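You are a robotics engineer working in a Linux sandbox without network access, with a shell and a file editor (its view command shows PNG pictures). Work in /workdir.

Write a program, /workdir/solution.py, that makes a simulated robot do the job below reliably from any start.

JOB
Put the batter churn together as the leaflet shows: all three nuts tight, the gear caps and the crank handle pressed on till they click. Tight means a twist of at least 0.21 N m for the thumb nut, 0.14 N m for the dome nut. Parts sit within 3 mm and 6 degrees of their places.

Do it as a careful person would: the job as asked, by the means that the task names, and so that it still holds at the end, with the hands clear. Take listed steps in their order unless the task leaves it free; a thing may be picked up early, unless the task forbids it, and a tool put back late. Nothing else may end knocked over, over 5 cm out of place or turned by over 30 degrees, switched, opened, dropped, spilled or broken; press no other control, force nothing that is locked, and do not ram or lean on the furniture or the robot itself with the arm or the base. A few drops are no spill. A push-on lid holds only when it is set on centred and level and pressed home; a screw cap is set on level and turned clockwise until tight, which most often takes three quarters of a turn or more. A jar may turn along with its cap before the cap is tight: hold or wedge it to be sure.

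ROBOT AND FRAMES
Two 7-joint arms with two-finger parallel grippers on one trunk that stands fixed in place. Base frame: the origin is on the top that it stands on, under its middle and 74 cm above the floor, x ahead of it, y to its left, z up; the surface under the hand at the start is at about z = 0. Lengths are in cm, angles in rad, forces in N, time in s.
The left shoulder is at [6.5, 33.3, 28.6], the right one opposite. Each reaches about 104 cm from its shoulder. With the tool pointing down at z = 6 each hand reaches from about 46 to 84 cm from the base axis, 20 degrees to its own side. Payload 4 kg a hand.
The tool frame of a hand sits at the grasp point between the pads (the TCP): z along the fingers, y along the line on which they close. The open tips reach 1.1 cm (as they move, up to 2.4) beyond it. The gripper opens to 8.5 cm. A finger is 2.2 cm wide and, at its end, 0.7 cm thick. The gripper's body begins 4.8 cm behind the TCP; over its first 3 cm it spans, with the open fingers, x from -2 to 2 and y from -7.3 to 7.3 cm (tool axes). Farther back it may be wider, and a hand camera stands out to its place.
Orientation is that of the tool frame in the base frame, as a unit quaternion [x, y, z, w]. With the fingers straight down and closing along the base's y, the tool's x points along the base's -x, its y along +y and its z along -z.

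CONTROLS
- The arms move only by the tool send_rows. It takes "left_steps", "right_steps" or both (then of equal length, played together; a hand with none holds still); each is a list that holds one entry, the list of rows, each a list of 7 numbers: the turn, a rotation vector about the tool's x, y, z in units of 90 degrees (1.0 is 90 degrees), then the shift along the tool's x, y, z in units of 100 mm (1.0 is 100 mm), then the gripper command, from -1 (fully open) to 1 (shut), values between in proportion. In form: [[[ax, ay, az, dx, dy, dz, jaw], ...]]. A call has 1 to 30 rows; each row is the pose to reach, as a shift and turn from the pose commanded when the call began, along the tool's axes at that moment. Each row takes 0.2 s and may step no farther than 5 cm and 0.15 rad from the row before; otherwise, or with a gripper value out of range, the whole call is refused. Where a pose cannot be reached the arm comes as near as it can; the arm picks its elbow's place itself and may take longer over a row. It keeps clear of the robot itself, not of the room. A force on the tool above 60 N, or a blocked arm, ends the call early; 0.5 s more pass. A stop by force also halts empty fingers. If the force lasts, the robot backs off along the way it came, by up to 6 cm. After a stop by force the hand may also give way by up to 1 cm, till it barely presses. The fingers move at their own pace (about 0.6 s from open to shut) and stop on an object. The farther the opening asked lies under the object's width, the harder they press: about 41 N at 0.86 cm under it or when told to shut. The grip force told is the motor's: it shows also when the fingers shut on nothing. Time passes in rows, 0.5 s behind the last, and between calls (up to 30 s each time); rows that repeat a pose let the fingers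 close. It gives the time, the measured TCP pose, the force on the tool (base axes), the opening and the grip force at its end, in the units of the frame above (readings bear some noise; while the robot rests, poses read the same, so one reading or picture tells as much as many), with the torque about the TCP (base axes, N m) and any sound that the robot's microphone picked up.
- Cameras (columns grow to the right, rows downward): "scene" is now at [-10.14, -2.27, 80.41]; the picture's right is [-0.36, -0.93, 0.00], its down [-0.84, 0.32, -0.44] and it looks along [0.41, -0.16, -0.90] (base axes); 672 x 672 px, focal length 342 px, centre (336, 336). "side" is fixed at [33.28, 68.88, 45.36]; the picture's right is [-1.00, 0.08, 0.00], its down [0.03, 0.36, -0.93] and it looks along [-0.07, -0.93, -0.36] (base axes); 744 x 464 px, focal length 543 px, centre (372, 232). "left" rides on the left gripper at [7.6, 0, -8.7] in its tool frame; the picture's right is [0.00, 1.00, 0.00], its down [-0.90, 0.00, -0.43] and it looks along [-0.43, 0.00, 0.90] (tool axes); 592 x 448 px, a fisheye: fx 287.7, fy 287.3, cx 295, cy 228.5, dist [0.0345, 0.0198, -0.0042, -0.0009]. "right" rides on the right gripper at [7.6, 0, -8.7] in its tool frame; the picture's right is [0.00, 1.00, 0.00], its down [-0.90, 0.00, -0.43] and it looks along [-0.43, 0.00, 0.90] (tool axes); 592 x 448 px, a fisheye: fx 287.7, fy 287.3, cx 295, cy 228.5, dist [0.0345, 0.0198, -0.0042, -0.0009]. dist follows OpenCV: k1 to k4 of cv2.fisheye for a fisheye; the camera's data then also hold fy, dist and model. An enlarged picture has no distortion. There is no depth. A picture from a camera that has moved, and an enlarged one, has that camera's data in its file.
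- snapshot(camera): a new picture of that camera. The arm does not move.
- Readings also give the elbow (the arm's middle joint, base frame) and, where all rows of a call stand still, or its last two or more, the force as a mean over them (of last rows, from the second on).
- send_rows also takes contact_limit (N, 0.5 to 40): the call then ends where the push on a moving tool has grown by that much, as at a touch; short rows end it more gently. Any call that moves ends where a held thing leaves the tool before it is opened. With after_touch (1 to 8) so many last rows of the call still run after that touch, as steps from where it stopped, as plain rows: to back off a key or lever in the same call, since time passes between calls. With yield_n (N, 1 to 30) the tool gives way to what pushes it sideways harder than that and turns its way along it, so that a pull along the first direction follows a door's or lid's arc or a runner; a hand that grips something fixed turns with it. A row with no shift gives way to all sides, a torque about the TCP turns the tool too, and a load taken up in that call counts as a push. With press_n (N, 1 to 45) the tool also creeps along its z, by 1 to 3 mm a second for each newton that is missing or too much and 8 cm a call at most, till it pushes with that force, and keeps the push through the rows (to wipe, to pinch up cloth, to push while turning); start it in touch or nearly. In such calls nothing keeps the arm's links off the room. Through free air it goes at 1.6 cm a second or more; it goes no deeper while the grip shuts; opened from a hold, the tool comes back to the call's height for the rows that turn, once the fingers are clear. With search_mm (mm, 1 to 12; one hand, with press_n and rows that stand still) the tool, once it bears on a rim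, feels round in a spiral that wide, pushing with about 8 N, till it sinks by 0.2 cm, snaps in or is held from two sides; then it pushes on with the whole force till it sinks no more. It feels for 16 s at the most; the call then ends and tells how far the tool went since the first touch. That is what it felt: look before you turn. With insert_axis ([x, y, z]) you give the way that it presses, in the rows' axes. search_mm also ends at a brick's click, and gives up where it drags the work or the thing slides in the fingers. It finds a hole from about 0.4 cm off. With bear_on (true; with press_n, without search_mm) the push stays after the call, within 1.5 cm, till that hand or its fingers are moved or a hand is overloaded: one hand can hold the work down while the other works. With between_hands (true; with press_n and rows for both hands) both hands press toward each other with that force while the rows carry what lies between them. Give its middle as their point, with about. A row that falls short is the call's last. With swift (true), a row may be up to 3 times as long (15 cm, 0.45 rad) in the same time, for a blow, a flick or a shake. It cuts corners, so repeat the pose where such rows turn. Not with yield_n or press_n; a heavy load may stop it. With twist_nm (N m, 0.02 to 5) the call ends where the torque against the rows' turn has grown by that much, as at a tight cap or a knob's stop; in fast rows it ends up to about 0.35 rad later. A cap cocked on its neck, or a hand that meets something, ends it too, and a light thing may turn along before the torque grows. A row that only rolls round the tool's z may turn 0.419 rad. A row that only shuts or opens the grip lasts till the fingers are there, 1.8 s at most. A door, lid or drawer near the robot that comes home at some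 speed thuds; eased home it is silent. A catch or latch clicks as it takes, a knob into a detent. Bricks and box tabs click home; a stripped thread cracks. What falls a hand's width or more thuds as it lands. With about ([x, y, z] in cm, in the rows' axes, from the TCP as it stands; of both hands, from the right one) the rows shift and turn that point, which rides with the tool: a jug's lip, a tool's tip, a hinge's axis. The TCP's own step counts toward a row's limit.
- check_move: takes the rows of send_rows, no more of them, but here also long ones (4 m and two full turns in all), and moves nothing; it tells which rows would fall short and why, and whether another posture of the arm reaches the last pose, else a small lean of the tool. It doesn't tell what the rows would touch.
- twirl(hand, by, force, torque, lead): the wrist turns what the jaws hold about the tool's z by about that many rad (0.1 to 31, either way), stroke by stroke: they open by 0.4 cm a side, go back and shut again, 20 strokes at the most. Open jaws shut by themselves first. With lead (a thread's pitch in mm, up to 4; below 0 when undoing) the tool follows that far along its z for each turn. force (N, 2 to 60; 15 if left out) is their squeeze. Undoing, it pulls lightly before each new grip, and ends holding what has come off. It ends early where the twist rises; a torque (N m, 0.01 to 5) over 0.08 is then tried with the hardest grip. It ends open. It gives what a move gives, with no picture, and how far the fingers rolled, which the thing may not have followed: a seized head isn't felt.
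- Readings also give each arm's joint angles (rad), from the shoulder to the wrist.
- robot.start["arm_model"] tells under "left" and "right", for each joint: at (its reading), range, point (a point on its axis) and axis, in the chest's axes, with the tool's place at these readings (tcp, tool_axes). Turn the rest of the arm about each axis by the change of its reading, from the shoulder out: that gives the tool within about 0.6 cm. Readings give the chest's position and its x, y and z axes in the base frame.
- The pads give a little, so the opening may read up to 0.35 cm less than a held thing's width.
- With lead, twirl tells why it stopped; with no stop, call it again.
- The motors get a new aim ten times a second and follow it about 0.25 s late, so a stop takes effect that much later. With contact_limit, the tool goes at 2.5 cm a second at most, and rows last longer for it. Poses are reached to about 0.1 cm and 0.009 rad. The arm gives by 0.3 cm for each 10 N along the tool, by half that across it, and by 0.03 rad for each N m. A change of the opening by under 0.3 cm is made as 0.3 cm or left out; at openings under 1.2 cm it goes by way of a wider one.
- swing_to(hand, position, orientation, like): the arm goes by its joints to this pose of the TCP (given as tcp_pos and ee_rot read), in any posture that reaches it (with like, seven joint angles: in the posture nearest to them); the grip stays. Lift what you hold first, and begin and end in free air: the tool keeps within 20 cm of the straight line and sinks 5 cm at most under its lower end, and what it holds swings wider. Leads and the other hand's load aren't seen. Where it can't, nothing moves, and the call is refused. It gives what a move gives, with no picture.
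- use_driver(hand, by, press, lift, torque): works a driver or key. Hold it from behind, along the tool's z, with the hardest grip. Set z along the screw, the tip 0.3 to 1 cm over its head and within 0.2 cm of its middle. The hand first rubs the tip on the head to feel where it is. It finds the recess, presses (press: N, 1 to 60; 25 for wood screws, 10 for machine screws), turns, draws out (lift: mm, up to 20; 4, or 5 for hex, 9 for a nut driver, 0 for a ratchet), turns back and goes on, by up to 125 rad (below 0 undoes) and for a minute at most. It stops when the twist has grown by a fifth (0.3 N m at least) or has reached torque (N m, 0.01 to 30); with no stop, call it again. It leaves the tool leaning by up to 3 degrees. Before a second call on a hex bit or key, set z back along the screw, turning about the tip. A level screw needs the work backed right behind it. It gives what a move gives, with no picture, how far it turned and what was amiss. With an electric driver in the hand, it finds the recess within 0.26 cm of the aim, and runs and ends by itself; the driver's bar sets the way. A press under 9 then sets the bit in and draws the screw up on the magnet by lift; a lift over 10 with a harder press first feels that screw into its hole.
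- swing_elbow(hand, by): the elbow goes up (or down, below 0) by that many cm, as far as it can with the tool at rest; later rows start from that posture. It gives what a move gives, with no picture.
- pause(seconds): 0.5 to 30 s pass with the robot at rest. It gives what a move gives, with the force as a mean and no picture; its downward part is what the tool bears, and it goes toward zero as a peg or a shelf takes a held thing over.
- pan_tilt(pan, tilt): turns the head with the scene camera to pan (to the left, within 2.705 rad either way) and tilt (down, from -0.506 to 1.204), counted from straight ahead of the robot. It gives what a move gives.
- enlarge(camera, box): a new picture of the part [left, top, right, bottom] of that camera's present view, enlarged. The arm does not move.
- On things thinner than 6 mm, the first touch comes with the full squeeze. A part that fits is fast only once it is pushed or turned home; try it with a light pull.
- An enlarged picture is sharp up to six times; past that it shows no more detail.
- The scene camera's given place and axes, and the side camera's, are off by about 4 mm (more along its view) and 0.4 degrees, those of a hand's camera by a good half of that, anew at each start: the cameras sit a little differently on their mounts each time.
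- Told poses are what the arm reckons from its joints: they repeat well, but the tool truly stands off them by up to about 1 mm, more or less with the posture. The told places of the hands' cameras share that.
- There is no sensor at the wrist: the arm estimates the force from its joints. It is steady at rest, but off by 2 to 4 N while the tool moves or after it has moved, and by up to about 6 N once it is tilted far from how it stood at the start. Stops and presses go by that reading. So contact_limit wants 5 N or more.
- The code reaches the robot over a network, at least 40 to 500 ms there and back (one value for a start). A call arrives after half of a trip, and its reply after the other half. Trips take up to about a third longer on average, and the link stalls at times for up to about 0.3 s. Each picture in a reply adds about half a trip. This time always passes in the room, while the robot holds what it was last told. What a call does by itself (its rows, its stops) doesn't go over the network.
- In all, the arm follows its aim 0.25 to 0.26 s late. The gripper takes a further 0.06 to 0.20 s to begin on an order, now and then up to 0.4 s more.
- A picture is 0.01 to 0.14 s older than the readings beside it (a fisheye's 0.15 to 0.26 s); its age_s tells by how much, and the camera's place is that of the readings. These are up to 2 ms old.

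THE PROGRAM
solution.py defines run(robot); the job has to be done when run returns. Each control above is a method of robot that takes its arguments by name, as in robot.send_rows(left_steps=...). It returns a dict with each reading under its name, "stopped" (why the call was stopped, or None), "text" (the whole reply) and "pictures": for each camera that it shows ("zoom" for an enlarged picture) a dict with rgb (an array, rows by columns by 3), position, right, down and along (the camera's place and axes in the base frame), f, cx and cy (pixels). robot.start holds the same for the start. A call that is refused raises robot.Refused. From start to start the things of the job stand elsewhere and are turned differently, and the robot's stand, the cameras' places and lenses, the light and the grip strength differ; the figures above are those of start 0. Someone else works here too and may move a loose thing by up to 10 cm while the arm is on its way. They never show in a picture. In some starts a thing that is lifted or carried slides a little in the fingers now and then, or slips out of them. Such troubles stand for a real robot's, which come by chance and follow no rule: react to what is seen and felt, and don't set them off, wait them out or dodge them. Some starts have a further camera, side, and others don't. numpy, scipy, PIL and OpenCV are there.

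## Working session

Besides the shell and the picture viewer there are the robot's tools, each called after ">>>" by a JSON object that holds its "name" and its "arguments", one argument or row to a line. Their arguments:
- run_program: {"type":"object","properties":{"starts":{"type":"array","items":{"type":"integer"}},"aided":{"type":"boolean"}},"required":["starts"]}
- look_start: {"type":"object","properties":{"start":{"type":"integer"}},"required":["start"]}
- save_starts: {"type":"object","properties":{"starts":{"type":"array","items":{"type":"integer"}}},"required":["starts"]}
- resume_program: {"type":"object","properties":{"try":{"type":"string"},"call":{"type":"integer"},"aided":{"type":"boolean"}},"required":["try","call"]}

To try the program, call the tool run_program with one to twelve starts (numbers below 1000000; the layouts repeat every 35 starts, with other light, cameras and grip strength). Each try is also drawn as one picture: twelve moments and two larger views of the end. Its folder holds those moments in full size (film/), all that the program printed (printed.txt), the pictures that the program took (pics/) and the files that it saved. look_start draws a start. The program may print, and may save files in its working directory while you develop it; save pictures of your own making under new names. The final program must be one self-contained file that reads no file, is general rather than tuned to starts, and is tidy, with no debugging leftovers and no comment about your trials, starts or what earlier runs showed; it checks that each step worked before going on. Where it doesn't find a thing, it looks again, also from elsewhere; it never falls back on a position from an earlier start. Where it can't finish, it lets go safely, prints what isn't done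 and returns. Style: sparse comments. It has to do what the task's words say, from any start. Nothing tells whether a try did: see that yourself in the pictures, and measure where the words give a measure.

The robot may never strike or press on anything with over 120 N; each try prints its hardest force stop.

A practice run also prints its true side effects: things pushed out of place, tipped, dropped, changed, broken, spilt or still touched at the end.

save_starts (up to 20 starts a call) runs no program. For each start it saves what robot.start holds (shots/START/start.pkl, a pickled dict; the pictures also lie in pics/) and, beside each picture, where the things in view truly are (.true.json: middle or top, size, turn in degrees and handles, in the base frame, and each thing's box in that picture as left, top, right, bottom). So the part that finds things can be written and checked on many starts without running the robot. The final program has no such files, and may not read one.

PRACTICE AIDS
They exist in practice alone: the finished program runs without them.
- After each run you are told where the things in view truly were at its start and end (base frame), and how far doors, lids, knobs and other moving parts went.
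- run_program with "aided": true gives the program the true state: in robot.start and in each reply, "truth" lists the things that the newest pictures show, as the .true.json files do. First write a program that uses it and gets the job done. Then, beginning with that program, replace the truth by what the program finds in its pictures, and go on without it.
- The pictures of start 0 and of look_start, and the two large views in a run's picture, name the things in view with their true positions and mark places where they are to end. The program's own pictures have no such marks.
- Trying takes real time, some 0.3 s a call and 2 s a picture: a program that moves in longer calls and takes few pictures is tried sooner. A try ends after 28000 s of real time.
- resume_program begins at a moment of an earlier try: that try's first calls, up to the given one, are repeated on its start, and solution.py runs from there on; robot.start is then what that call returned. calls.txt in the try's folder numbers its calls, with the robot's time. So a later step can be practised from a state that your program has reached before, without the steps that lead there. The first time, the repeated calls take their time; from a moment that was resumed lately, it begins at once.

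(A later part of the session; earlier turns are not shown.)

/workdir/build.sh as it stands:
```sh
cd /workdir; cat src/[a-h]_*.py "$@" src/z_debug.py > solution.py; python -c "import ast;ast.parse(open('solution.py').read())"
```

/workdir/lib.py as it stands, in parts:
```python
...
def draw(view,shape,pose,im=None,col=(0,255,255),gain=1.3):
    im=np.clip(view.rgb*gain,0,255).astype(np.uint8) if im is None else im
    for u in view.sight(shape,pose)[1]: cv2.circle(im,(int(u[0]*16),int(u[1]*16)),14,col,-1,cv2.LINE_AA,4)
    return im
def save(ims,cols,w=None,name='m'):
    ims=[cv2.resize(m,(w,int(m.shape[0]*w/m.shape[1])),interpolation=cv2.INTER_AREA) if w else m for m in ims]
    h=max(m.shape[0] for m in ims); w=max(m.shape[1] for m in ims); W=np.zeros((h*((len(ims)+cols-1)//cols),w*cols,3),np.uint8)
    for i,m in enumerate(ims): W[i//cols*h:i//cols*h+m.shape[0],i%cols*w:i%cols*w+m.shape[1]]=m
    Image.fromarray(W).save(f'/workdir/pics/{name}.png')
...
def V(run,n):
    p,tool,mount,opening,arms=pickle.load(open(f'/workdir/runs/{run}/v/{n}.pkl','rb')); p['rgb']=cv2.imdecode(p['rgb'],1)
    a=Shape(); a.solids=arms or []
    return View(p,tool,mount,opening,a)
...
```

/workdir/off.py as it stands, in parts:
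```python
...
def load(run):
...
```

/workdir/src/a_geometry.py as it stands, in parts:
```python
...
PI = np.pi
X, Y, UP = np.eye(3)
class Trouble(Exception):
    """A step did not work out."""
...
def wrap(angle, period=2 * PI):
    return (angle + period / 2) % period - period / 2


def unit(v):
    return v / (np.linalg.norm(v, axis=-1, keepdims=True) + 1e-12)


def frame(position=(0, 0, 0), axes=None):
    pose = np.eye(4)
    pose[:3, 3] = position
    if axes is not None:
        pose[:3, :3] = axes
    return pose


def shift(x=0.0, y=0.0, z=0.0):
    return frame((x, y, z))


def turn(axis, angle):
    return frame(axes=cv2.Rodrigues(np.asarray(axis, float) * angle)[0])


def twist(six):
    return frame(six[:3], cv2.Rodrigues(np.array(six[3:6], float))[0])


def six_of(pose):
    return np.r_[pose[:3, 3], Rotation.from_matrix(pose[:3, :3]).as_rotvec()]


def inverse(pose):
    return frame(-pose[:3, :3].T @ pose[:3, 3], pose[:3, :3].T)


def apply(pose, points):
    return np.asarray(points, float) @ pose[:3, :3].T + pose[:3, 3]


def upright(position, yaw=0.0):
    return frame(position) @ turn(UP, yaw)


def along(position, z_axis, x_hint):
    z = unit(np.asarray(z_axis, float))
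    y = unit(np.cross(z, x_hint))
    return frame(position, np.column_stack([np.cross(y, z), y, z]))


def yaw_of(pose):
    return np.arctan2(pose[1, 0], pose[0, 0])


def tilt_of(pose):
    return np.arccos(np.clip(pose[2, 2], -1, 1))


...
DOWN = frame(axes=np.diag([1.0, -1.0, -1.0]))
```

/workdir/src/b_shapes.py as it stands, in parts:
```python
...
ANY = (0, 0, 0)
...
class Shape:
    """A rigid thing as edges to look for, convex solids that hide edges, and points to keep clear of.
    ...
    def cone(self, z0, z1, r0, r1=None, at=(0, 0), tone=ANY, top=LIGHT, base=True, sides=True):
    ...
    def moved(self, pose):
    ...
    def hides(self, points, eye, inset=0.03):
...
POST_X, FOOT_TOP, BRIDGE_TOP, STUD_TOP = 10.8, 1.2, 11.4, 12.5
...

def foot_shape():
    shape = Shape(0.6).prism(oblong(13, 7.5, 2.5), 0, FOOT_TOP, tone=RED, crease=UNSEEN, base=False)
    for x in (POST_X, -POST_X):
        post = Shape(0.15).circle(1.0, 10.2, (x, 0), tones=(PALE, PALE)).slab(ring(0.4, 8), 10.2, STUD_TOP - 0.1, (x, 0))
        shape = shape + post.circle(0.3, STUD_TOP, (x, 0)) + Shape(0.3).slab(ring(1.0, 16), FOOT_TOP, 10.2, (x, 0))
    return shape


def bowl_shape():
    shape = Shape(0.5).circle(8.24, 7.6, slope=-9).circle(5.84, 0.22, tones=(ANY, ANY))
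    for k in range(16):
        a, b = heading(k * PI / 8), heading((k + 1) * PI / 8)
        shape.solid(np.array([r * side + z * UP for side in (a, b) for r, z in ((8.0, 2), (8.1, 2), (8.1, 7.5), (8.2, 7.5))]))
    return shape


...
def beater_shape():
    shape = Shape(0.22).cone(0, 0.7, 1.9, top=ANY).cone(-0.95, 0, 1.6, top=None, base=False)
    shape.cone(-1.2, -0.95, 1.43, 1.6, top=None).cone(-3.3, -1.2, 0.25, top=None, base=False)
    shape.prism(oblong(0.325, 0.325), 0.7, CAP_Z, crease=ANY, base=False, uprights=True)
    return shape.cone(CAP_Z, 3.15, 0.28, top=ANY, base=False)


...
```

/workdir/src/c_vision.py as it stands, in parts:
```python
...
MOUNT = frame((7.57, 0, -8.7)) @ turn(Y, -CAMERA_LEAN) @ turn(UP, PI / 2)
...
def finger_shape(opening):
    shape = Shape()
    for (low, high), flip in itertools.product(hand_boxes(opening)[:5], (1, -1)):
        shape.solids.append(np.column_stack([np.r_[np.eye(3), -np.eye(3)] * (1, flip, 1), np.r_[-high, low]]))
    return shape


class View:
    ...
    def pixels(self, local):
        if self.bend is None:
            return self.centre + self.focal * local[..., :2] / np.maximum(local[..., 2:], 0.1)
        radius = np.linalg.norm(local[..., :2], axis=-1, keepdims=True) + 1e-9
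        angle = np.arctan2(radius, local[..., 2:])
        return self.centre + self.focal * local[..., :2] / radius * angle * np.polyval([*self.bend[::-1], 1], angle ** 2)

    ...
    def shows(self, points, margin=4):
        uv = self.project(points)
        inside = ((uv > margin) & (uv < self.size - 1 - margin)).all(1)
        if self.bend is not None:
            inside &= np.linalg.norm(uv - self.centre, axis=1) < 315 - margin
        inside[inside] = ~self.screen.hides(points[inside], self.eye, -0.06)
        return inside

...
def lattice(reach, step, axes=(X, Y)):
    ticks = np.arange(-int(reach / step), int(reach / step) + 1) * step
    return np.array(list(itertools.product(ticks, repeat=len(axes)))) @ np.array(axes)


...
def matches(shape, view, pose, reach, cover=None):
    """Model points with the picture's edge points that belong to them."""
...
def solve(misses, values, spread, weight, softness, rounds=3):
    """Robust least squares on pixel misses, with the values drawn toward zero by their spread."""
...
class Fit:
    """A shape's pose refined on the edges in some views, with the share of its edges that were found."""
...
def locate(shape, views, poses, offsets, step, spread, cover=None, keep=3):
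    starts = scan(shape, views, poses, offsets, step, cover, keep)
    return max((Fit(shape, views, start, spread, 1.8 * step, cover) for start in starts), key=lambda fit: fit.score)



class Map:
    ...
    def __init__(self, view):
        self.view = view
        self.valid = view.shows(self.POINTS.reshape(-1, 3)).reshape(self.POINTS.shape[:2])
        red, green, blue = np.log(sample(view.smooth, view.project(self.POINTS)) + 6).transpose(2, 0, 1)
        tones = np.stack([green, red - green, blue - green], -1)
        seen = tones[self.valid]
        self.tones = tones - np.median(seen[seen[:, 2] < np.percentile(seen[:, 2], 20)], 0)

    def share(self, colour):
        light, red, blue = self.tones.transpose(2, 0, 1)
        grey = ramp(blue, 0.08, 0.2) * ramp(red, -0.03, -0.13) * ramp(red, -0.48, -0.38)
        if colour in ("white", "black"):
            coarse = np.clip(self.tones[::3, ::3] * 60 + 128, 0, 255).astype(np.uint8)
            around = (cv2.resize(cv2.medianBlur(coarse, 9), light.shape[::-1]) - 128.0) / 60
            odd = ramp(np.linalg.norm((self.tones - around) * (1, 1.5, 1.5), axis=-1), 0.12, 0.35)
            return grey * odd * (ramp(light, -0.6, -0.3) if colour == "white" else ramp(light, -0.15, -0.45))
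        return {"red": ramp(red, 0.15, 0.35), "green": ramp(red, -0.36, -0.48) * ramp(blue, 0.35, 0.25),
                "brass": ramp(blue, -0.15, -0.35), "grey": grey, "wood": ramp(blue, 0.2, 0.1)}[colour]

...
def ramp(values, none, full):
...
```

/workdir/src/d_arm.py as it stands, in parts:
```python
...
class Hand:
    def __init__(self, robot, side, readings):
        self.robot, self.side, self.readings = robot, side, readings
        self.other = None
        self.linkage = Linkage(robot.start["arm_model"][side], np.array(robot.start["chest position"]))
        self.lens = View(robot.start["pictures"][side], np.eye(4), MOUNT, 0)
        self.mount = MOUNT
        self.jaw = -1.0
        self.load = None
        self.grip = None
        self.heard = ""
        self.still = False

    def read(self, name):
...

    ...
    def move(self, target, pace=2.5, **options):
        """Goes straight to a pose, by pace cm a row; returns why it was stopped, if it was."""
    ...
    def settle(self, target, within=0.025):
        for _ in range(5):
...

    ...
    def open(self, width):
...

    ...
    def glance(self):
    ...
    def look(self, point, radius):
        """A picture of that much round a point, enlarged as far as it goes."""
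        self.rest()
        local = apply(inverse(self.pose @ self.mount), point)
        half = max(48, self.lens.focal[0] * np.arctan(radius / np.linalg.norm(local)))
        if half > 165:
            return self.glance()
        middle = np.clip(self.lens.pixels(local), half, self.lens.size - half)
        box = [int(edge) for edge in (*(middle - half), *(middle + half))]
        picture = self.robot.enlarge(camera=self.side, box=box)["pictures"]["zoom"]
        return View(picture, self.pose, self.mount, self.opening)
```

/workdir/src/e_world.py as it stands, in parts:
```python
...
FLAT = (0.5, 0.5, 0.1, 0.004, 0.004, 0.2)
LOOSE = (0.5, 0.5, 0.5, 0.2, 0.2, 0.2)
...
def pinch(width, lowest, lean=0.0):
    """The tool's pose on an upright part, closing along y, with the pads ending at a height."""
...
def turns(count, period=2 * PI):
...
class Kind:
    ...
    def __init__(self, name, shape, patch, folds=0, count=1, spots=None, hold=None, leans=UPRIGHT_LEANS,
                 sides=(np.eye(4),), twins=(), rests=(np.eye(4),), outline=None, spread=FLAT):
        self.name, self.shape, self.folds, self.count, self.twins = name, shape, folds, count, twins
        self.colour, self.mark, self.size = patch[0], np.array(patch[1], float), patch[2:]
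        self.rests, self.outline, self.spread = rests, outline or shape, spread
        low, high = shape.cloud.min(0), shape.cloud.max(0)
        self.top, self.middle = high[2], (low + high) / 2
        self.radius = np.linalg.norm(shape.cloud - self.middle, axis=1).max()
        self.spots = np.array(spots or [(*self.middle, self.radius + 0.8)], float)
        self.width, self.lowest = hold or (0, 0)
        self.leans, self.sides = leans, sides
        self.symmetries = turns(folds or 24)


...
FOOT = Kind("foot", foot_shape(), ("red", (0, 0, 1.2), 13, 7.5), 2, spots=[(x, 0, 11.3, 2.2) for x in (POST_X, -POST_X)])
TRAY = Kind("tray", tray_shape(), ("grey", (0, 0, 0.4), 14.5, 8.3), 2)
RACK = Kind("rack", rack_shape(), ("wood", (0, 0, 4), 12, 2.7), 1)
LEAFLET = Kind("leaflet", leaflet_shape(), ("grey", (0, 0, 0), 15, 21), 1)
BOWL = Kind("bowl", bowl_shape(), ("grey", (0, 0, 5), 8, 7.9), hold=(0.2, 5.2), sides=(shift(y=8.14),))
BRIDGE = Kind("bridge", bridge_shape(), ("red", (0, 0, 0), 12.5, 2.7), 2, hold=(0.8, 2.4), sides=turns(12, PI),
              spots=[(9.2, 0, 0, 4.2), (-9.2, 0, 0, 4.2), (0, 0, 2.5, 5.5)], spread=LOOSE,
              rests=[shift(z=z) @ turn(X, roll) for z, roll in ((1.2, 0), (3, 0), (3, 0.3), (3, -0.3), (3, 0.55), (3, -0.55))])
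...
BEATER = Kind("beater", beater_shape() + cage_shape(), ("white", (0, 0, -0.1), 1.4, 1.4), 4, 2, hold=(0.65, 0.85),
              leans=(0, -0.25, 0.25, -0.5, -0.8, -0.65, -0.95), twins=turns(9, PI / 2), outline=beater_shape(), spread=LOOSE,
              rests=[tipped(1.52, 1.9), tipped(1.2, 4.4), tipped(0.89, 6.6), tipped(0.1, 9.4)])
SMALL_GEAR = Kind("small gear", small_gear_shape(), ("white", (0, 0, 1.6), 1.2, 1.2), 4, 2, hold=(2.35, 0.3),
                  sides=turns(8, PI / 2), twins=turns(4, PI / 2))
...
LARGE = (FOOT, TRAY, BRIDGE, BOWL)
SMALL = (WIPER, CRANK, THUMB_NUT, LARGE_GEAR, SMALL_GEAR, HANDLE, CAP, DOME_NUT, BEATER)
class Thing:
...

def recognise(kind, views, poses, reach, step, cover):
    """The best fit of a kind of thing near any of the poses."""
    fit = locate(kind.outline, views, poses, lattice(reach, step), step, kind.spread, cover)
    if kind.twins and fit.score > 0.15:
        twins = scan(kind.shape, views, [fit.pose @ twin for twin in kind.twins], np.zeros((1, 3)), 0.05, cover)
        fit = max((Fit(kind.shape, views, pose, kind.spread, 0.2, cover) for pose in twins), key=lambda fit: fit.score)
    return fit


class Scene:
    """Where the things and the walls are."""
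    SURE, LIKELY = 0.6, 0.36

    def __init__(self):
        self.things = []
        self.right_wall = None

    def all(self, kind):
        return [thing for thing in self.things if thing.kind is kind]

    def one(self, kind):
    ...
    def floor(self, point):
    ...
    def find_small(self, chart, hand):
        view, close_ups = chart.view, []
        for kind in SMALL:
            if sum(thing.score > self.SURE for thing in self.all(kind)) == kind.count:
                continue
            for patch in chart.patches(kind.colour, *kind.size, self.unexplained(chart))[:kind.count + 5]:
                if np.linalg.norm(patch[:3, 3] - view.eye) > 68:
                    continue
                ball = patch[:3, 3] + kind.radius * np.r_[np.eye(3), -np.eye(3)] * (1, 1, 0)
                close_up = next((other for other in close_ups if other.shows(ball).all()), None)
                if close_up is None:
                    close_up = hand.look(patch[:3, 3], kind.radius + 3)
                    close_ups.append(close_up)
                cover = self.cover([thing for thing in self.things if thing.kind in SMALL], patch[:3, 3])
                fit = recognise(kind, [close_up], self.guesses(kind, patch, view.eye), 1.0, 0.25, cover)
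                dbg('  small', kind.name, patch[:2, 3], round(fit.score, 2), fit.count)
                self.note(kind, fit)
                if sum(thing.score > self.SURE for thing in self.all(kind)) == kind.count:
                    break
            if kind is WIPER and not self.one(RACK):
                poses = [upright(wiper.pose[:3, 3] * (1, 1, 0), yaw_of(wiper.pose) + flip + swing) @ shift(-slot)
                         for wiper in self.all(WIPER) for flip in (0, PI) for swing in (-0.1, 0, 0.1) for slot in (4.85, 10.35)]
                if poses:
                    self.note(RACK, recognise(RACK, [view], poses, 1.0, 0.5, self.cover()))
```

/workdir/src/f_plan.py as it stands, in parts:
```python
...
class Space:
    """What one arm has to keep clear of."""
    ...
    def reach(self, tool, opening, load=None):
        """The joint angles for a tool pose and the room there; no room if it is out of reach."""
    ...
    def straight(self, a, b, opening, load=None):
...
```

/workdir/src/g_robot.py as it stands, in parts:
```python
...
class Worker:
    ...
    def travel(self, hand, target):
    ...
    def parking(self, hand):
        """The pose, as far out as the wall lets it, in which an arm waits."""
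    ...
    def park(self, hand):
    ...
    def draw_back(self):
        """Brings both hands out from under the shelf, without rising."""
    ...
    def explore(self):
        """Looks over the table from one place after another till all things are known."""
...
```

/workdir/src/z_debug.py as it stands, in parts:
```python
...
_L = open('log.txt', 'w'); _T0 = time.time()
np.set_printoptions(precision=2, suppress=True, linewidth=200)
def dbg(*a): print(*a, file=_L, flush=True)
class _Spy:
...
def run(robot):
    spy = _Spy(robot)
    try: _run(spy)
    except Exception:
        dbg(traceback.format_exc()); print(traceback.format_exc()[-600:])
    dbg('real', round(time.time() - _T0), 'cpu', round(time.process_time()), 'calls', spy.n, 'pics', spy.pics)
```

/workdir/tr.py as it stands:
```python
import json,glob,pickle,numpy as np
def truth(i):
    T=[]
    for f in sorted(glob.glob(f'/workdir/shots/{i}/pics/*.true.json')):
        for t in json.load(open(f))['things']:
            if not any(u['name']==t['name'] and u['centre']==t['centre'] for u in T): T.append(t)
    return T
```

```bash
cd /workdir && python - <<'E'
p='src/c_vision.py'; s=open(p).read()
s=s.replace('''            coarse = np.clip(self.tones[::3, ::3] * 60 + 128, 0, 255).astype(np.uint8)
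            around = (cv2.resize(cv2.medianBlur(coarse, 9), light.shape[::-1]) - 128.0) / 60
            odd = ramp(np.linalg.norm((self.tones - around) * (1, 1.5, 1.5), axis=-1), 0.12, 0.35)
''','''            around = np.where(self.tray[..., None], self.ground(self.tray), self.ground(~self.tray))
            odd = ramp(np.linalg.norm((self.tones - around) * (1, 1.5, 1.5), axis=-1), 0.08, 0.3)
''')
s=s.replace('''    def share(self, colour):''','''    def ground(self, cells):
        """The colour that prevails round each of these cells."""
        cells = cells & self.valid
        tones = np.where(cells[..., None], self.tones, np.median(self.tones[cells], 0) if cells.any() else 0)
        coarse = np.clip(tones[::3, ::3] * 60 + 128, 0, 255).astype(np.uint8)
        return (cv2.resize(cv2.medianBlur(coarse, 9), cells.shape[::-1]) - 128.0) / 60

    def share(self, colour):''')
s=s.replace('''        self.tones = tones - np.median(seen[seen[:, 2] < np.percentile(seen[:, 2], 20)], 0)
''','''        self.tones = tones - np.median(seen[seen[:, 2] < np.percentile(seen[:, 2], 20)], 0)
        self.tray = np.zeros_like(self.valid)
''')
open(p,'w').write(s)
p='src/e_world.py'; s=open(p).read()
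s=s.replace('''        view, close_ups = chart.view, []
''','''        view, close_ups = chart.view, []
        chart.tray = (abs(apply(inverse(self.one(TRAY).pose), chart.POINTS)[..., :2]) < np.add(TRAY.size, 0.2)).all(-1)
''')
s=s.replace("[:kind.count + 5]","[:kind.count + 7]")
s=s.replace("twins=(), rests=(np.eye(4),), outline=None, spread=FLAT):","twins=(), rests=(np.eye(4),), outline=None, spread=FLAT, keyed=True):")
s=s.replace("        self.symmetries = turns(folds or 24)\n","        self.keys = folds if keyed else 0\n        self.symmetries = turns(self.keys or 24)\n")
s=s.replace("outline=beater_shape(), spread=LOOSE,\n","outline=beater_shape(),\n              spread=LOOSE, keyed=False,\n")
s=s.replace("SURE, LIKELY = 0.6, 0.36","SURE, LIKELY = 0.55, 0.4")
s=s.replace('''def recognise(''','''class Seat:
    """A part's place on another thing.

    entry: how far above that place the part first meets it. spots: where to look, from that place.
    """

    def __init__(self, host, offset, entry, spots, marks=None, ways=(np.eye(4),)):
        self.host, self.offset, self.entry, self.ways = host, offset, entry, ways
        self.spots = np.array(spots, float)
        self.marks = marks or host.kind.shape.moved(inverse(offset))

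    @property
    def pose(self):
        return self.host.pose @ self.offset


def recognise(''')
open(p,'w').write(s)
p='src/d_arm.py'; s=open(p).read()
s+='''
    def inspect(self, pose, spots):
        """Close looks at those spots of a thing that are in view."""
        points = apply(pose, spots[:, :3])
        seen = self.lens.shows(apply(MOUNT @ inverse(self.pose @ self.mount), points), 10)
        return [self.look(point, radius) for point, radius in zip(points[seen], spots[seen, 3])]
'''
s=s.replace("np.eye(4), MOUNT, 0)\n","np.eye(4), MOUNT, 0)\n        self.lens.screen = Shape()\n")
open(p,'w').write(s)
p='src/b_shapes.py'; s=open(p).read()
s=s.replace("def foot_shape():",'''def stud_shape():
    shape = Shape(0.1).cone(0, 0.97, 0.4, top=None, base=False).cone(0.97, 1.1, 0.4, 0.3, top=ANY, base=False, sides=False)
    return shape


def foot_shape():''')
open(p,'w').write(s)
E
cat >> src/g_robot.py <<'E'

    def calibrate(self, hand):
        """Finds how the camera sits on the hand, by turning the hand over the foot."""
        foot, base = self.scene.one(FOOT), hand.linkage.shoulder * (1, 1, 0)
        out = foot.pose[:3, 3] - base
        place = base + unit(out) * np.clip(np.linalg.norm(out), 26, 58) + 25 * UP
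        bearing, aside = np.arctan2(out[1], out[0]), np.cross(UP, unit(out))
        stations = []
        for roll, step in ((-2.2, 0), (-0.75, 0), (0.75, 0), (2.2, 0), (1.6, 7)):
            poses = [upright(place + side * step * aside, bearing + roll) @ DOWN for side in (1, -1)]
            self.travel(hand, max(poses, key=lambda pose: Space(self.scene, hand).reach(pose, hand.opening)[1]))
            views = [hand.glance()]
            coarse = recognise(FOOT, views, [foot.pose], 1.2, 0.3, self.scene.cover([foot]))
            views += hand.inspect(coarse.pose, FOOT.spots)
            fit = locate(FOOT.shape, views, [coarse.pose], lattice(0.4, 0.1, np.eye(3)), 0.1, (0.5, 0.5, 0.5, 0.01, 0.01, 0.02))
            stations += [(view, fit.pose) for view in views]
        values, start = np.zeros(12), upright(foot.pose[:3, 3] * (1, 1, 0), yaw_of(foot.pose))
        spread = np.array([0.3] * 3 + [0.006] * 3 + [1, 1, 0.005, 0.002, 0.002, 0.05])
        for softness in (3, 1.5, 1):
            found = [matches(FOOT.shape, view, pose, 3 + softness) for view, pose in stations]

            def misses(values):
                camera, placed = MOUNT @ twist(values[:6]), start @ twist(values[6:])
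                return np.concatenate([((view.pixels(apply(inverse(view.tool @ camera) @ placed, points)) - uv) * normal).sum(1)
                                       for (view, _), (points, uv, normal, _) in zip(stations, found)])

            weight = np.concatenate([match[3] for match in found])
            values = solve(misses, values, spread, weight, softness, 6)[0]
            for view, _ in stations:
                view.pose = view.tool @ MOUNT @ twist(values[:6])
            stations = [(view, start @ twist(values[6:])) for view, _ in stations]
        quality = Fit(FOOT.shape, [view for view, _ in stations], stations[0][1], FLAT, 0.1).score
        dbg('calib', hand.side, values[:3], values[3:6] * 1000, 'foot', stations[0][1][:3, 3], 'med', np.median(abs(misses(values))).round(2), 'q', round(quality, 2))
        if quality < 0.5:
            raise Trouble("the views of the foot do not agree")
        hand.mount = MOUNT @ twist(values[:6])
        foot.pose, foot.fitted = upright(stations[0][1][:3, 3], yaw_of(stations[0][1])), True
E
cat > src/h_job.py <<'E'


# ---------------------------------------------------------------- picking and placing

APPROACH_SLACK, RELEASE_SLACK, LIFT = 1.7, 0.9, 5.5
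OFFSETS = np.array([(x, y, z) for x, y, _ in lattice(7, 3.5) if np.hypot(x, y) < 8 for z in (0, 1.5, 3, 5.5, 9)])


class Plan:
    """Which hand takes a thing how (the tool's pose on it), and at which tool pose it leaves it."""

    def __init__(self, cost, hand, grasp, goal):
        self.cost, self.hand, self.grasp, self.goal = cost, hand, grasp, goal


def raised(pose, height):
    return shift(z=height) @ pose


def backed(kind, tool):
    """The tool drawn back till its fingers are off a part."""
    return tool @ shift(z=min(-1.5, kind.lowest - kind.top - 0.7))


def evened(thing):
    """The thing's pose; a round one is turned so that its y lies level."""
    if thing.kind.keys or tilt_of(thing.pose) < 0.3:
        return thing.pose
    return along(thing.pose[:3, 3], thing.pose[:3, 2], UP)


class Handler(Worker):
    def spaces(self, without):
        return {hand: Space(self.scene, hand, without, hand.other.linkage.solve(self.parking(hand.other))) for hand in self.hands}

    @staticmethod
    def easiest(space, kind, tools, opening, rise, penalties=None):
        """The cheapest of some tool poses at which a part can be taken or left, with its cost."""
        options = []
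        for tool, penalty in zip(tools, penalties or itertools.repeat(0.0)):
            joints = space.linkage.solve(tool, 0.35) if tool[2, 2] < -0.25 else None
            if joints is not None:
                options.append((penalty + 0.12 * joints[6] ** 2 + 0.1 * joints[4] ** 2 + 3 * abs(tool[2, 1]) ** 2, tool, joints))
        best = np.inf, None
        for cost, tool, joints in sorted(options, key=lambda option: option[0]):
            if cost >= best[0]:
                break
            gap = space.gap(joints, opening, tool)
            for pose in (backed(kind, tool), raised(tool, rise)):
                if gap > 0.2:
                    gap = min(gap, space.reach(pose, opening)[1])
            cost += 3 * max(0, 1.0 - gap) ** 2
            if gap > 0.2 and cost < best[0]:
                best = cost, tool
        return best

    def plan(self, thing, seat, leans=None, hands=None):
        kind, plans, spaces = thing.kind, [], self.spaces([thing])
        pose = evened(thing)
        for lean in leans or kind.leans:
            base = 3 * abs(lean) + (lean < 0) * 0.5
            if plans and base > min(plan.cost for plan in plans):
                continue
            for hand, side in itertools.product(hands or self.hands, kind.sides):
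                grasp = side @ pinch(kind.width, kind.lowest, lean)
                take, tool = self.easiest(spaces[hand], kind, [pose @ twin @ grasp for twin in kind.symmetries],
                                          kind.width + APPROACH_SLACK, LIFT)
                if tool is not None:
                    goals = [seat.pose @ way @ twin @ grasp for way in seat.ways for twin in kind.symmetries]
                    leave, goal = self.easiest(spaces[hand], kind, goals, kind.width + RELEASE_SLACK, seat.entry + 3)
                    if goal is not None:
                        plans.append(Plan(base + take + leave, hand, inverse(thing.pose) @ tool, inverse(seat.pose) @ goal))
        return min(plans, key=lambda plan: plan.cost, default=None)

    def stations(self, hand, hover, points, opening, without):
        """A far and a near tool pose from which the points show well, in different directions."""
        space, cover, middle = Space(self.scene, hand), self.scene.cover(without, points.mean(0)), points.mean(0)
        screen = finger_shape(opening) + (hand.load.kind.shape.moved(hand.grip) if hand.load else Shape())
        eye, options = hand.mount[:3, 3], []
        for offset in OFFSETS:
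            pose = frame(offset) @ hover
            local = apply(inverse(pose), points)
            seen = hand.lens.shows(local, 25) & ~screen.hides(local, eye, -0.1) & ~cover.hides(points, apply(pose, eye))
            options.append((seen.mean(), np.linalg.norm(offset), unit(apply(pose, eye) - middle), pose))

        def best(merit, toward):
            for option in sorted(options, key=merit, reverse=True):
                if space.reach(option[3], opening, hand.load_points)[1] > 0.5 or option[3] is toward:
                    if space.straight(option[3], toward, opening, hand.load_points) > least:
                        return option
            raise Trouble("there is no room to look")

        least = min(0.3, space.reach(hover, opening, hand.load_points)[1] - 0.1)
        near = best(lambda option: option[0] - 0.035 * option[1], hover)
        far = best(lambda option: option[0] + min(np.arccos(min(1, option[2] @ near[2])), 0.6) + 0.3 * option[2][2]
                   + 0.03 * (option[3][2, 3] - hover[2, 3]) - 0.015 * option[1], near[3])
        return far[3], near[3]

    def take(self, thing, plan):
        hand, kind, opening = plan.hand, thing.kind, thing.kind.width + APPROACH_SLACK
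        self.park(hand.other)
        points = apply(thing.pose, kind.outline.edges[::4, 0])
        far, near = self.stations(hand, backed(kind, thing.pose @ plan.grasp), points, opening, [thing])
        hand.open(opening)
        self.travel(hand, far)
        cover, expected = self.scene.cover([thing], thing.middle), thing.pose
        views = hand.inspect(expected, kind.spots + (0, 0, 0, 0.8))
        fit = recognise(kind, views, [expected], 1.2, 0.2, cover)
        dbg('far', kind.name, views[0].n, round(fit.score, 2), fit.count, six_of(inverse(expected) @ fit.pose))
        if fit.score < Scene.LIKELY:
            raise Trouble(f"the {kind.name} is not where it was")
        hand.move(frame(fit.pose[:3, 3] - expected[:3, 3]) @ near)
        views += hand.inspect(fit.pose, kind.spots)
        prior = fit.pose if kind.spread is not FLAT else upright((*fit.pose[:2, 3], self.scene.floor(fit.pose[:3, 3])), yaw_of(fit.pose))
        fit = Fit(kind.shape, views, fit.pose, kind.spread, 0.3, cover, prior)
        dbg('near', views[-1].n, round(fit.score, 2), fit.count, fit.pose[:3, 3], 'tilt', round(tilt_of(fit.pose), 3), 'sd', fit.doubt[:3] * 10)
        if fit.score < Scene.LIKELY:
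            raise Trouble(f"the {kind.name} is not where it was")
        thing.pose = fit.pose
        tool = matched(fit.pose, expected, kind.keys) @ plan.grasp
        hand.move(backed(kind, tool))
        hand.settle(backed(kind, tool), 0.06)
        if hand.move(tool, 0.4, contact_limit=9):
            raise Trouble(f"the fingers met something at the {kind.name}")
        hand.open(0)
        dbg('grip', hand.opening, six_of(inverse(tool) @ hand.pose))
        if not kind.width - 0.45 < hand.opening < kind.width + 0.45:
            raise Trouble(f"the {kind.name} is not in the fingers")
        hand.load, hand.grip = thing, shift(y=-(inverse(hand.pose) @ tool)[1, 3]) @ inverse(hand.pose) @ thing.pose
        hand.move(raised(hand.pose, LIFT), 1.0)
        self.gauge(hand)

    def gauge(self, hand):
        """Measures how the load sits in the fingers."""
        kind, pads = hand.load.kind, hand.pose @ shift(z=1.5)
        views = hand.inspect(hand.pose @ hand.grip, kind.spots)
        shape = kind.shape.moved(shift(z=-1.5) @ hand.grip)
        fit = Fit(shape, views, pads, (0.1, 0.06, 0.02, 0.02, 0.03, 0.04), 0.25)
        free = Fit(shape, views, fit.pose, (0.3, 0.3, 0.3, 0.05, 0.05, 0.05), 0.15)
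        dbg('held', views[0].n, round(fit.score, 2), fit.count, six_of(inverse(pads) @ fit.pose) * 10, 'free', round(free.score, 2), six_of(inverse(pads) @ free.pose) * 10)
        if fit.score < 0.3:
            raise Trouble(f"the {kind.name} has shifted in the fingers")
        hand.grip = inverse(hand.pose) @ fit.pose @ shift(z=-1.5) @ hand.grip
        return views

    def track(self, hand):
        """Checks where the churn stands now."""
        foot, view = self.scene.one(FOOT), hand.glance()
        parts = [thing for thing in self.scene.things if thing.fitted]
        frame_parts = [thing for thing in parts if thing.kind in LARGE]
        shape = sum((thing.body for thing in frame_parts), Shape()).moved(inverse(foot.pose))
        cover = self.scene.cover(frame_parts + [hand.load]) + self.carried(hand)
        fit = Fit(shape, [view], foot.pose, (0.5, 0.5, 0.02, 0.002, 0.002, 0.05), 0.5, cover)
        dbg('track', view.n, round(fit.score, 2), fit.count, six_of(inverse(foot.pose) @ fit.pose) * 10)
        if fit.score < Scene.LIKELY:
            raise Trouble("the churn is not where it was")
        motion = upright((*fit.pose[:2, 3], foot.pose[2, 3]), yaw_of(fit.pose)) @ inverse(foot.pose)
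        for thing in parts:
            thing.pose = motion @ thing.pose

    @staticmethod
    def carried(hand):
        return hand.load.kind.shape.moved(hand.pose @ hand.grip) if hand.load else Shape()

    def line_up(self, plan, seat):
        """Brings the load over its seat; returns the tool's pose with the load seated."""
        hand, kind = plan.hand, plan.hand.load.kind

        def seated(place):
            way = min(seat.ways, key=lambda way: abs(wrap(yaw_of(inverse(way) @ plan.goal @ hand.grip), 2 * PI / (kind.keys or 1))))
            return matched(place @ way, place @ plan.goal @ hand.grip, kind.keys) @ inverse(hand.grip)

        marks = seat.marks.edges[:, 0]
        marks = marks[(np.linalg.norm(marks[:, None] - seat.spots[:, :3], axis=-1) < 0.7 * seat.spots[:, 3]).any(1)]
        before = seat.pose
        far, near = self.stations(hand, raised(seated(before), seat.entry + 0.6), apply(before, marks[::len(marks) // 40 + 1]),
                                  hand.opening, [hand.load, seat.host])
        self.travel(hand, far)
        self.track(hand)
        place, cover = seat.pose, self.scene.cover([hand.load, seat.host], seat.pose[:3, 3])
        views = hand.inspect(place, seat.spots)
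        hand.move(place @ inverse(before) @ near, 1.5)
        views += hand.inspect(place, seat.spots)
        for view in views:
            view.screen = view.screen + kind.shape.moved(view.tool @ hand.grip)
        fit = locate(seat.marks, views, [place], lattice(0.4, 0.06) , 0.06, (0.3, 0.3, 0.08, 0.002, 0.002, 0.05), cover)
        dbg('seat', views[0].n, round(fit.score, 2), fit.count, six_of(inverse(place) @ fit.pose) * 10, 'sd', fit.doubt[:3] * 10)
        if fit.score < 0.3:
            raise Trouble(f"the place of the {kind.name} does not show")
        place = upright(fit.pose[:3, 3], yaw_of(fit.pose))
        hand.move(raised(seated(place), seat.entry + 0.6), 1.0)
        self.gauge(hand)
        hand.settle(raised(seated(place), seat.entry + 0.35))
        dbg('lined', six_of(inverse(raised(seated(place), seat.entry + 0.35)) @ hand.pose) * 10)
        return seated(place)

    @staticmethod
    def lower(hand, goal, height, pace, limit=7):
        """Goes straight down to a height over the goal, or to a touch; returns the height reached."""
        drop = hand.pose[2, 3] - goal[2, 3] - height
        if drop > 0.02:
            hand.move(raised(hand.pose, -drop), pace, contact_limit=limit)
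        return hand.pose[2, 3] - goal[2, 3]

    def insert(self, hand, goal, entry):
        for height, pace in ((entry - 0.35, 0.08), (0.4, 0.35), (-0.3, 0.08)):
            reached = self.lower(hand, goal, max(height, -0.3), pace)
            if reached > height + 0.12:
                break
        dbg('inserted', round(reached, 3), six_of(inverse(goal) @ hand.pose) * 10)
        return reached

    def let_go(self, hand):
        thing = hand.load
        thing.pose = hand.pose @ hand.grip
        hand.open(thing.kind.width + RELEASE_SLACK)
        hand.load = None
        hand.move(backed(thing.kind, hand.pose) @ shift(z=-1), 0.8)

    def confirm(self, hand, thing):
        views = hand.inspect(thing.pose, thing.kind.spots)
        fit = Fit(thing.kind.shape, views, thing.pose, (0.05, 0.05, 0.3, 0.01, 0.01, 0.05), 0.3, self.scene.cover([thing], thing.middle))
        dbg('confirm', views[0].n, round(fit.score, 2), fit.count, six_of(inverse(thing.pose) @ fit.pose) * 10, fit.pose[:3, 3])
        thing.pose, thing.fitted = fit.pose, True

    def fit(self, kind, seat, finish=None, leans=None):
        options = [(self.plan(thing, seat, leans), thing) for thing in self.scene.all(kind) if not thing.fitted]
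        plan, thing = min(((plan, thing) for plan, thing in options if plan), key=lambda option: option[0].cost)
        dbg('=====', kind.name, plan.hand.side, round(plan.cost, 2), 'lean', round(PI - tilt_of(plan.goal), 2), thing.middle)
        self.take(thing, plan)
        goal = self.line_up(plan, seat)
        if finish:
            finish(plan.hand, goal, seat)
        else:
            self.insert(plan.hand, goal, seat.entry)
        self.let_go(plan.hand)
        self.confirm(plan.hand, thing)
        return thing


def matched(pose, like, keys):
    """The pose turned about its z, as far as the part's symmetry allows, to lie nearest to another."""
    angle = yaw_of(inverse(pose) @ like)
    return pose @ turn(UP, angle - wrap(angle, 2 * PI / keys) if keys else angle)
E
cat > src/x_job.py <<'E'
def run(robot):
    w=Handler(robot); w.draw_back(); w.explore()
    for h in (w.right,w.left):
        w.park(h.other); w.calibrate(h)
    checkpoint(w,'calib')
    foot=w.scene.one(FOOT)
    w.fit(BOWL,Seat(foot,shift(z=FOOT_TOP),1.2,FOOT.spots-(0,0,FOOT_TOP,0)))
    checkpoint(w,'bowl')
    w.fit(BRIDGE,Seat(foot,shift(z=BRIDGE_TOP),2.3,FOOT.spots-(0,0,BRIDGE_TOP,0)))
    checkpoint(w,'bridge')
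E
cat >> src/z_debug.py <<'E'
_KINDS={k.name:k for k in LARGE+SMALL+(RACK,LEAFLET)}
def checkpoint(w,name):
    r=w.left.robot; dbg('CHECKPOINT',name,'call',r.n,'real',round(time.time()-_T0))
    pickle.dump(([(t.kind.name,t.pose,t.score,t.fitted) for t in w.scene.things],w.scene.right_wall,[(h.mount,h.jaw) for h in w.hands],{k:v for k,v in w.left.readings.items() if k not in('pictures',)},_START),open(f'ck_{name}.pkl','wb'))
def restore(robot,cls,path):
    things,wall,hands,readings,start=pickle.load(open('/workdir/runs/'+path,'rb'))
    global _START
    _START=start; robot.start={**start,**readings,**{k:v for k,v in robot.start.items() if k!='pictures'}}
    w=cls(robot); w.scene.right_wall=wall
    for n,p,s,f in things: t=Thing(_KINDS[n],p,s); t.fitted=f; w.scene.things.append(t)
    for h,(m,j) in zip(w.hands,hands): h.mount,h.jaw=m,j
    return w
E
python - <<'E'
p='/workdir/src/z_debug.py'; s=open(p).read()
s=s.replace("    spy = _Spy(robot)\n","    spy = _Spy(robot)\n    global _START\n    _START = robot.start\n")
s=s.replace("np.set_printoptions(precision=2, suppress=True, linewidth=200)","np.set_printoptions(precision=2, suppress=True, linewidth=200, legacy='1.25')")
open(p,'w').write(s)
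E
sh build.sh src/x_job.py
```

```text
(no output)
```

>>> {"name": "run_program", "arguments": {
  "starts": [0]
}}

```text
start 0: the program ran to its end; ended at 215 s after 118 calls; force stops 0; side effects: mx bowl is still touched; picture: runs/009_start0/film.png
truly, at the start (base frame, cm): churn foot middle [26.6, -16.4, 6.3], turned 82.0 degrees; steel mixing bowl middle [46.1, 12.8, 3.8], turned -68.0 degrees; churn bridge middle [18.4, 11.5, 4.1], turned -150.0 degrees; wire beater middle [44.0, -14.0, 1.8], turned 98.0 degrees; bowl wiper middle [44.5, -54.1, 5.3], turned -88.0 degrees; small gear middle [26.2, -43.6, 1.3], turned -105.0 degrees; wire beater middle [43.2, -28.0, 1.8], turned 133.0 degrees; bowl wiper middle [44.7, -59.6, 5.3], turned -88.0 degrees; small gear middle [24.7, -49.0, 1.3], turned -105.0 degrees; large gear middle [31.3, -56.8, 2.7], turned -105.0 degrees; crank arm middle [26.8, -64.9, 1.7], turned -105.0 degrees; gear cap middle [31.3, -44.9, 1.1], turned -105.0 degrees; thumb nut middle [23.3, -54.4, 1.0], turned -105.0 degrees; gear cap middle [30.0, -49.8, 1.1], turned -105.0 degrees; thumb nut middle [21.8, -60.0, 1.0], turned -105.0 degrees; crank handle middle [20.4, -65.5, 2.2], turned -105.0 degrees
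truly, at the end (base frame, cm): churn foot middle [26.6, -16.4, 6.3], turned 82.0 degrees; steel mixing bowl middle [45.6, 13.1, 8.4], turned -69.0 degrees; churn bridge middle [18.4, 11.5, 4.1], turned -150.0 degrees; wire beater middle [44.0, -14.0, 1.8], turned 98.0 degrees; bowl wiper middle [44.5, -54.1, 5.3], turned -88.0 degrees; small gear middle [26.2, -43.6, 1.3], turned -105.0 degrees; wire beater middle [43.2, -28.0, 1.8], turned 133.0 degrees; bowl wiper middle [44.7, -59.6, 5.3], turned -88.0 degrees; small gear middle [24.7, -49.0, 1.3], turned -105.0 degrees; large gear middle [31.3, -56.8, 2.7], turned -105.0 degrees; crank arm middle [26.8, -64.9, 1.7], turned -105.0 degrees; gear cap middle [31.3, -44.9, 1.1], turned -105.0 degrees; thumb nut middle [23.3, -54.4, 1.0], turned -105.0 degrees; gear cap middle [30.0, -49.8, 1.1], turned -105.0 degrees; thumb nut middle [21.8, -60.0, 1.0], turned -105.0 degrees; crank handle middle [20.4, -65.5, 2.2], turned -105.0 degrees
tion.py", line 1576, in run
    try: _run(spy)
         ~~~~^^^^^
  File "solution.py", line 1526, in run
    w.fit(BOWL,Seat(foot,shift(z=FOOT_TOP),1.2,FOOT.spots-(0,0,FOOT_TOP,0)))
    ~~~~~^^^^^^^^^^^^^^^^^^^^^^^^^^^^^^^^^^^^^^^^^^^^^^^^^^^^^^^^^^^^^^^^^^^
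  File "solution.py", line 1505, in fit
    self.take(thing, plan)
    ~~~~~~~~~^^^^^^^^^^^^^
  File "solution.py", line 1406, in take
    self.gauge(hand)
    ~~~~~~~~~~^^^^^^
  File "solution.py", line 1417, in gauge
    raise Trouble(f"the {kind.name} has shifted in the fingers")
<run_path>.Trouble: the bowl has shifted in the fingers
```

```bash
cd /workdir && cat > lg.sh <<'E'
grep -v '^  small\|^  large\|^vantage' /workdir/runs/$1/log.txt | awk '!/^   #/ || /STOP|click|thud|leant|crack|left the/' | sed 's/  */ /g; s/\[ /[/g; s/ \]/]/g' | cut -c1-${2:-170}
E
sh lg.sh 009_start0
```

```text
calib right [0.2 0.04 -0.] [1.06 -1.33 5.09] foot [26.6 -16.41 0.] med 0.55 q 0.75
calib left [-0.28 0.09 -0.14] [0.4 7.3 1.8] foot [26.6 -16.36 0.] med 0.53 q 0.78
CHECKPOINT calib call 100 real 210
===== bowl right 0.0 lean 0.0 [46.32 12.96 4.57]
far bowl 61 0.55 139 [-0.26 -0.15 -0.02 -0. 0. 0.03]
near 62 0.63 266 [46.02 12.81 0.01] tilt 0.003 sd [0.11 0.16 0.28]
grip 0.42 [0.03 0.22 -0.33 -0.03 0. -0.]
held 63 0.2 102 [-0.03 -0.27 0.01 0.02 0.06 0.05] free 0.22 [-0.1 -1.01 0.88 -0.07 0.17 0.08]
Traceback (most recent call last):
 File "solution.py", line 1576, in run
 try: _run(spy)
 ~~~~^^^^^
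 File "solution.py", line 1526, in run
 w.fit(BOWL,Seat(foot,shift(z=FOOT_TOP),1.2,FOOT.spots-(0,0,FOOT_TOP,0)))
 ~~~~~^^^^^^^^^^^^^^^^^^^^^^^^^^^^^^^^^^^^^^^^^^^^^^^^^^^^^^^^^^^^^^^^^^^
 File "solution.py", line 1505, in fit
 self.take(thing, plan)
 ~~~~~~~~~^^^^^^^^^^^^^
 File "solution.py", line 1406, in take
 self.gauge(hand)
 ~~~~~~~~~~^^^^^^
 File "solution.py", line 1417, in gauge
 raise Trouble(f"the {kind.name} has shifted in the fingers")
<run_path>.Trouble: the bowl has shifted in the fingers

real 239 cpu 32 calls 118 pics 62
```

```bash
cd /workdir && grep '^   #' runs/009_start0/log.txt | tail -5 | cut -c1-150; cat > /tmp/a.py <<'E'
exec(open('/workdir/lib.py').read())
ims=[]
for n in(61,62):
    v=V('009_start0',n); ims.append(draw(v,BOWL.shape,upright((46.02,12.81,0))))
v=V('009_start0',63); ims.append(np.clip(v.rgb*1.3,0,255).astype(np.uint8))
save(ims,3)
E
python /tmp/a.py
```

```text
   #110 t204 r send_ 5r j0.55  [39.74, 18.04, 10.42] F [0.4, -0.3, -0.3] w 1.94 0.1  
   #113 t207 r send_ 1r j0.55  [39.67, 17.91, 10.54] F [-0.1, -0.4, -0.2] w 1.94 0.0  
   #114 t209 r send_ 8r j0.55 {'contact_limit': 9} [39.68, 17.87, 7.62] F [0.0, -0.6, 0.5] w 1.94 0.0  
   #115 t210 r send_ 1r j1.00  [39.85, 17.81, 7.9] F [0.8, -1.4, 3.9] w 0.42 37.7  
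   #116 t212 r send_ 6r j1.00  [39.73, 17.8, 13.08] F [-0.5, -0.5, -3.0] w 0.27 35.7  
```

View /workdir/pics/m.png

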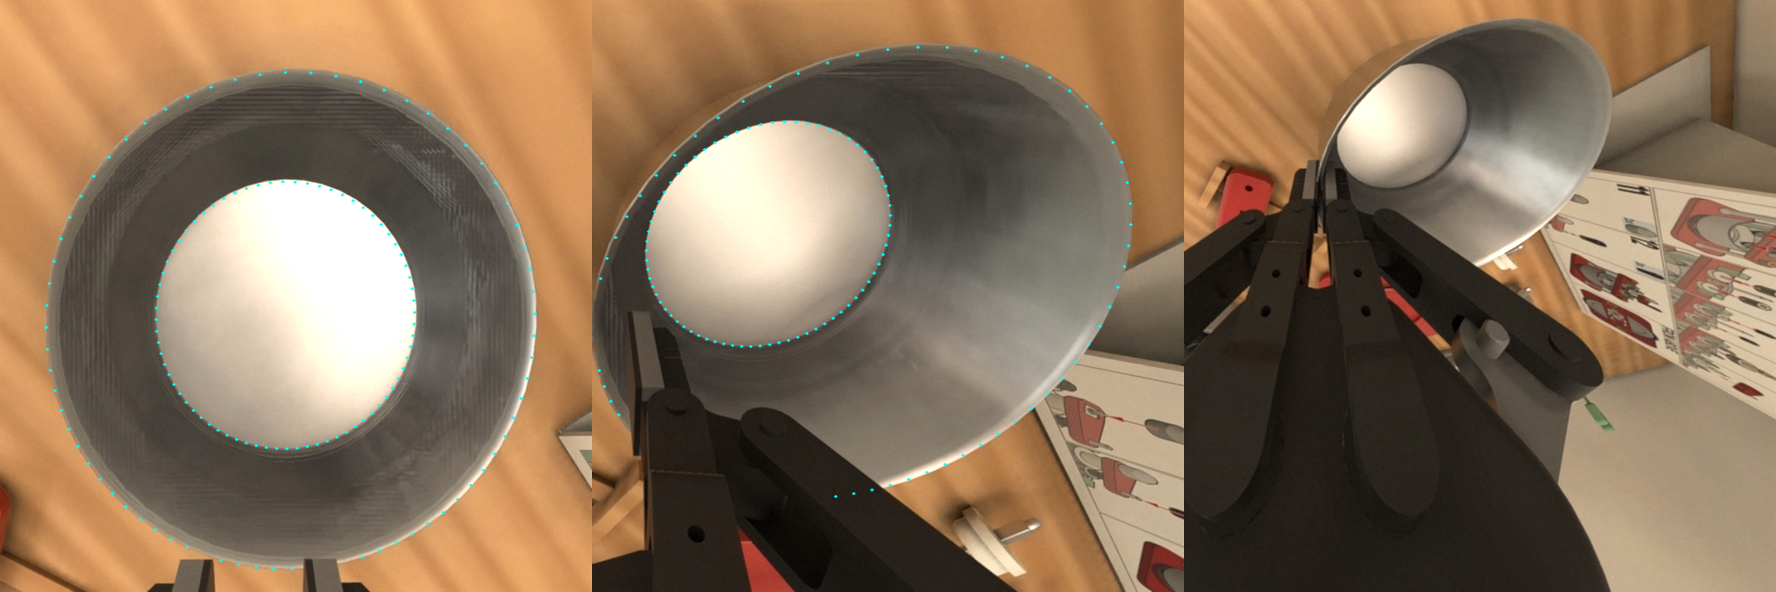

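```bash
cd /workdir && cat > /tmp/a.py <<'E'
exec(open('/workdir/lib.py').read())
v=V('009_start0',63); T=v.tool; c=np.array([46.02,12.81,0])
P=T@inverse(shift(y=8.14)@pinch(.2,5.2)); pv=P@shift(y=8.1,z=6.4)
f=locate(BOWL.shape,[v],[pv@turn(X,a)@turn(Y,b)@shift(y=-8.1,z=-6.4) for a in np.arange(0,.25,.03) for b in(-.04,0,.04)],lattice(.4,.2,np.eye(3)),.2,LOOSE)
print(f.score,six_of(inverse(P)@f.pose), 'pad centre in bowl',apply(inverse(f.pose)@T,(0,0,2.4)),apply(inverse(f.pose)@T,(0,0,0)))
E
python /tmp/a.py
```

```text
0.8515125031374632 [ 0.05  1.15 -0.81  0.12 -0.01 -0.  ] pad centre in bowl [-0.02  7.67  5.1 ] [-0.    7.96  7.49]
```

```bash
cd /workdir && python - <<'E'
import re
def sub(p,a,b):
    s=open('src/'+p).read(); assert a in s,(p,a); open('src/'+p,'w').write(s.replace(a,b))
sub('e_world.py',"sides=(shift(y=8.14),))","\n            sides=[shift(0, 7.82, 6.3) @ turn(X, -0.12) @ shift(z=-6.3)])")
sub('e_world.py',"hold=(0.2, 5.2), \n","hold=(0.25, 5.2),\n")
sub('b_shapes.py',"((8.0, 2), (8.1, 2), (8.1, 7.5), (8.2, 7.5))","((7.3, 2), (7.4, 2), (8.0, 7.5), (8.2, 7.5))")
sub('d_arm.py',"        if half > 165:\n","        if half > 100 and half + np.linalg.norm(self.lens.pixels(local) - self.lens.centre) > 200:\n")
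sub('d_arm.py',"        middle = np.clip(self.lens.pixels(local), half, self.lens.size - half)\n","        middle = np.clip(self.lens.pixels(local), half, self.lens.size - half)\n")
E
cat > ed.py <<'E'
def sub(p,a,b,n=1):
    s=open('/workdir/src/'+p).read(); assert a in s,(p,a); assert n==0 or s.count(a)==n,(p,a,s.count(a)); open('/workdir/src/'+p,'w').write(s.replace(a,b))
def between(p,a,b,new):
    s=open('/workdir/src/'+p).read(); i=s.index(a); j=s.index(b,i) if b else len(s); open('/workdir/src/'+p,'w').write(s[:i]+new+s[j:])
E
python - <<'E'
exec(open('/workdir/ed.py').read())
sub('z_debug.py',"dbg(traceback.format_exc()); print(traceback.format_exc()[-600:])","dbg(''.join(l for l in traceback.format_exc().splitlines(True)[-9:] if '^^' not in l)); print(traceback.format_exc().splitlines()[-1])")
E
cat > src/x_job.py <<'E'
def run(robot):
    w=restore(robot,Handler,'009_start0/ck_calib.pkl')
    foot=w.scene.one(FOOT)
    w.fit(BOWL,Seat(foot,shift(z=FOOT_TOP),1.2,FOOT.spots-(0,0,FOOT_TOP,0)))
    checkpoint(w,'bowl')
    w.fit(BRIDGE,Seat(foot,shift(z=BRIDGE_TOP),2.3,FOOT.spots-(0,0,BRIDGE_TOP,0)))
    checkpoint(w,'bridge')
E
sh build.sh src/x_job.py; sed -n '99,101p' runs/009_start0/calls.txt | cut -c1-100
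```

```text
99 179.3 s enlarge
100 179.8 s enlarge
101 184.8 s swing_to
```

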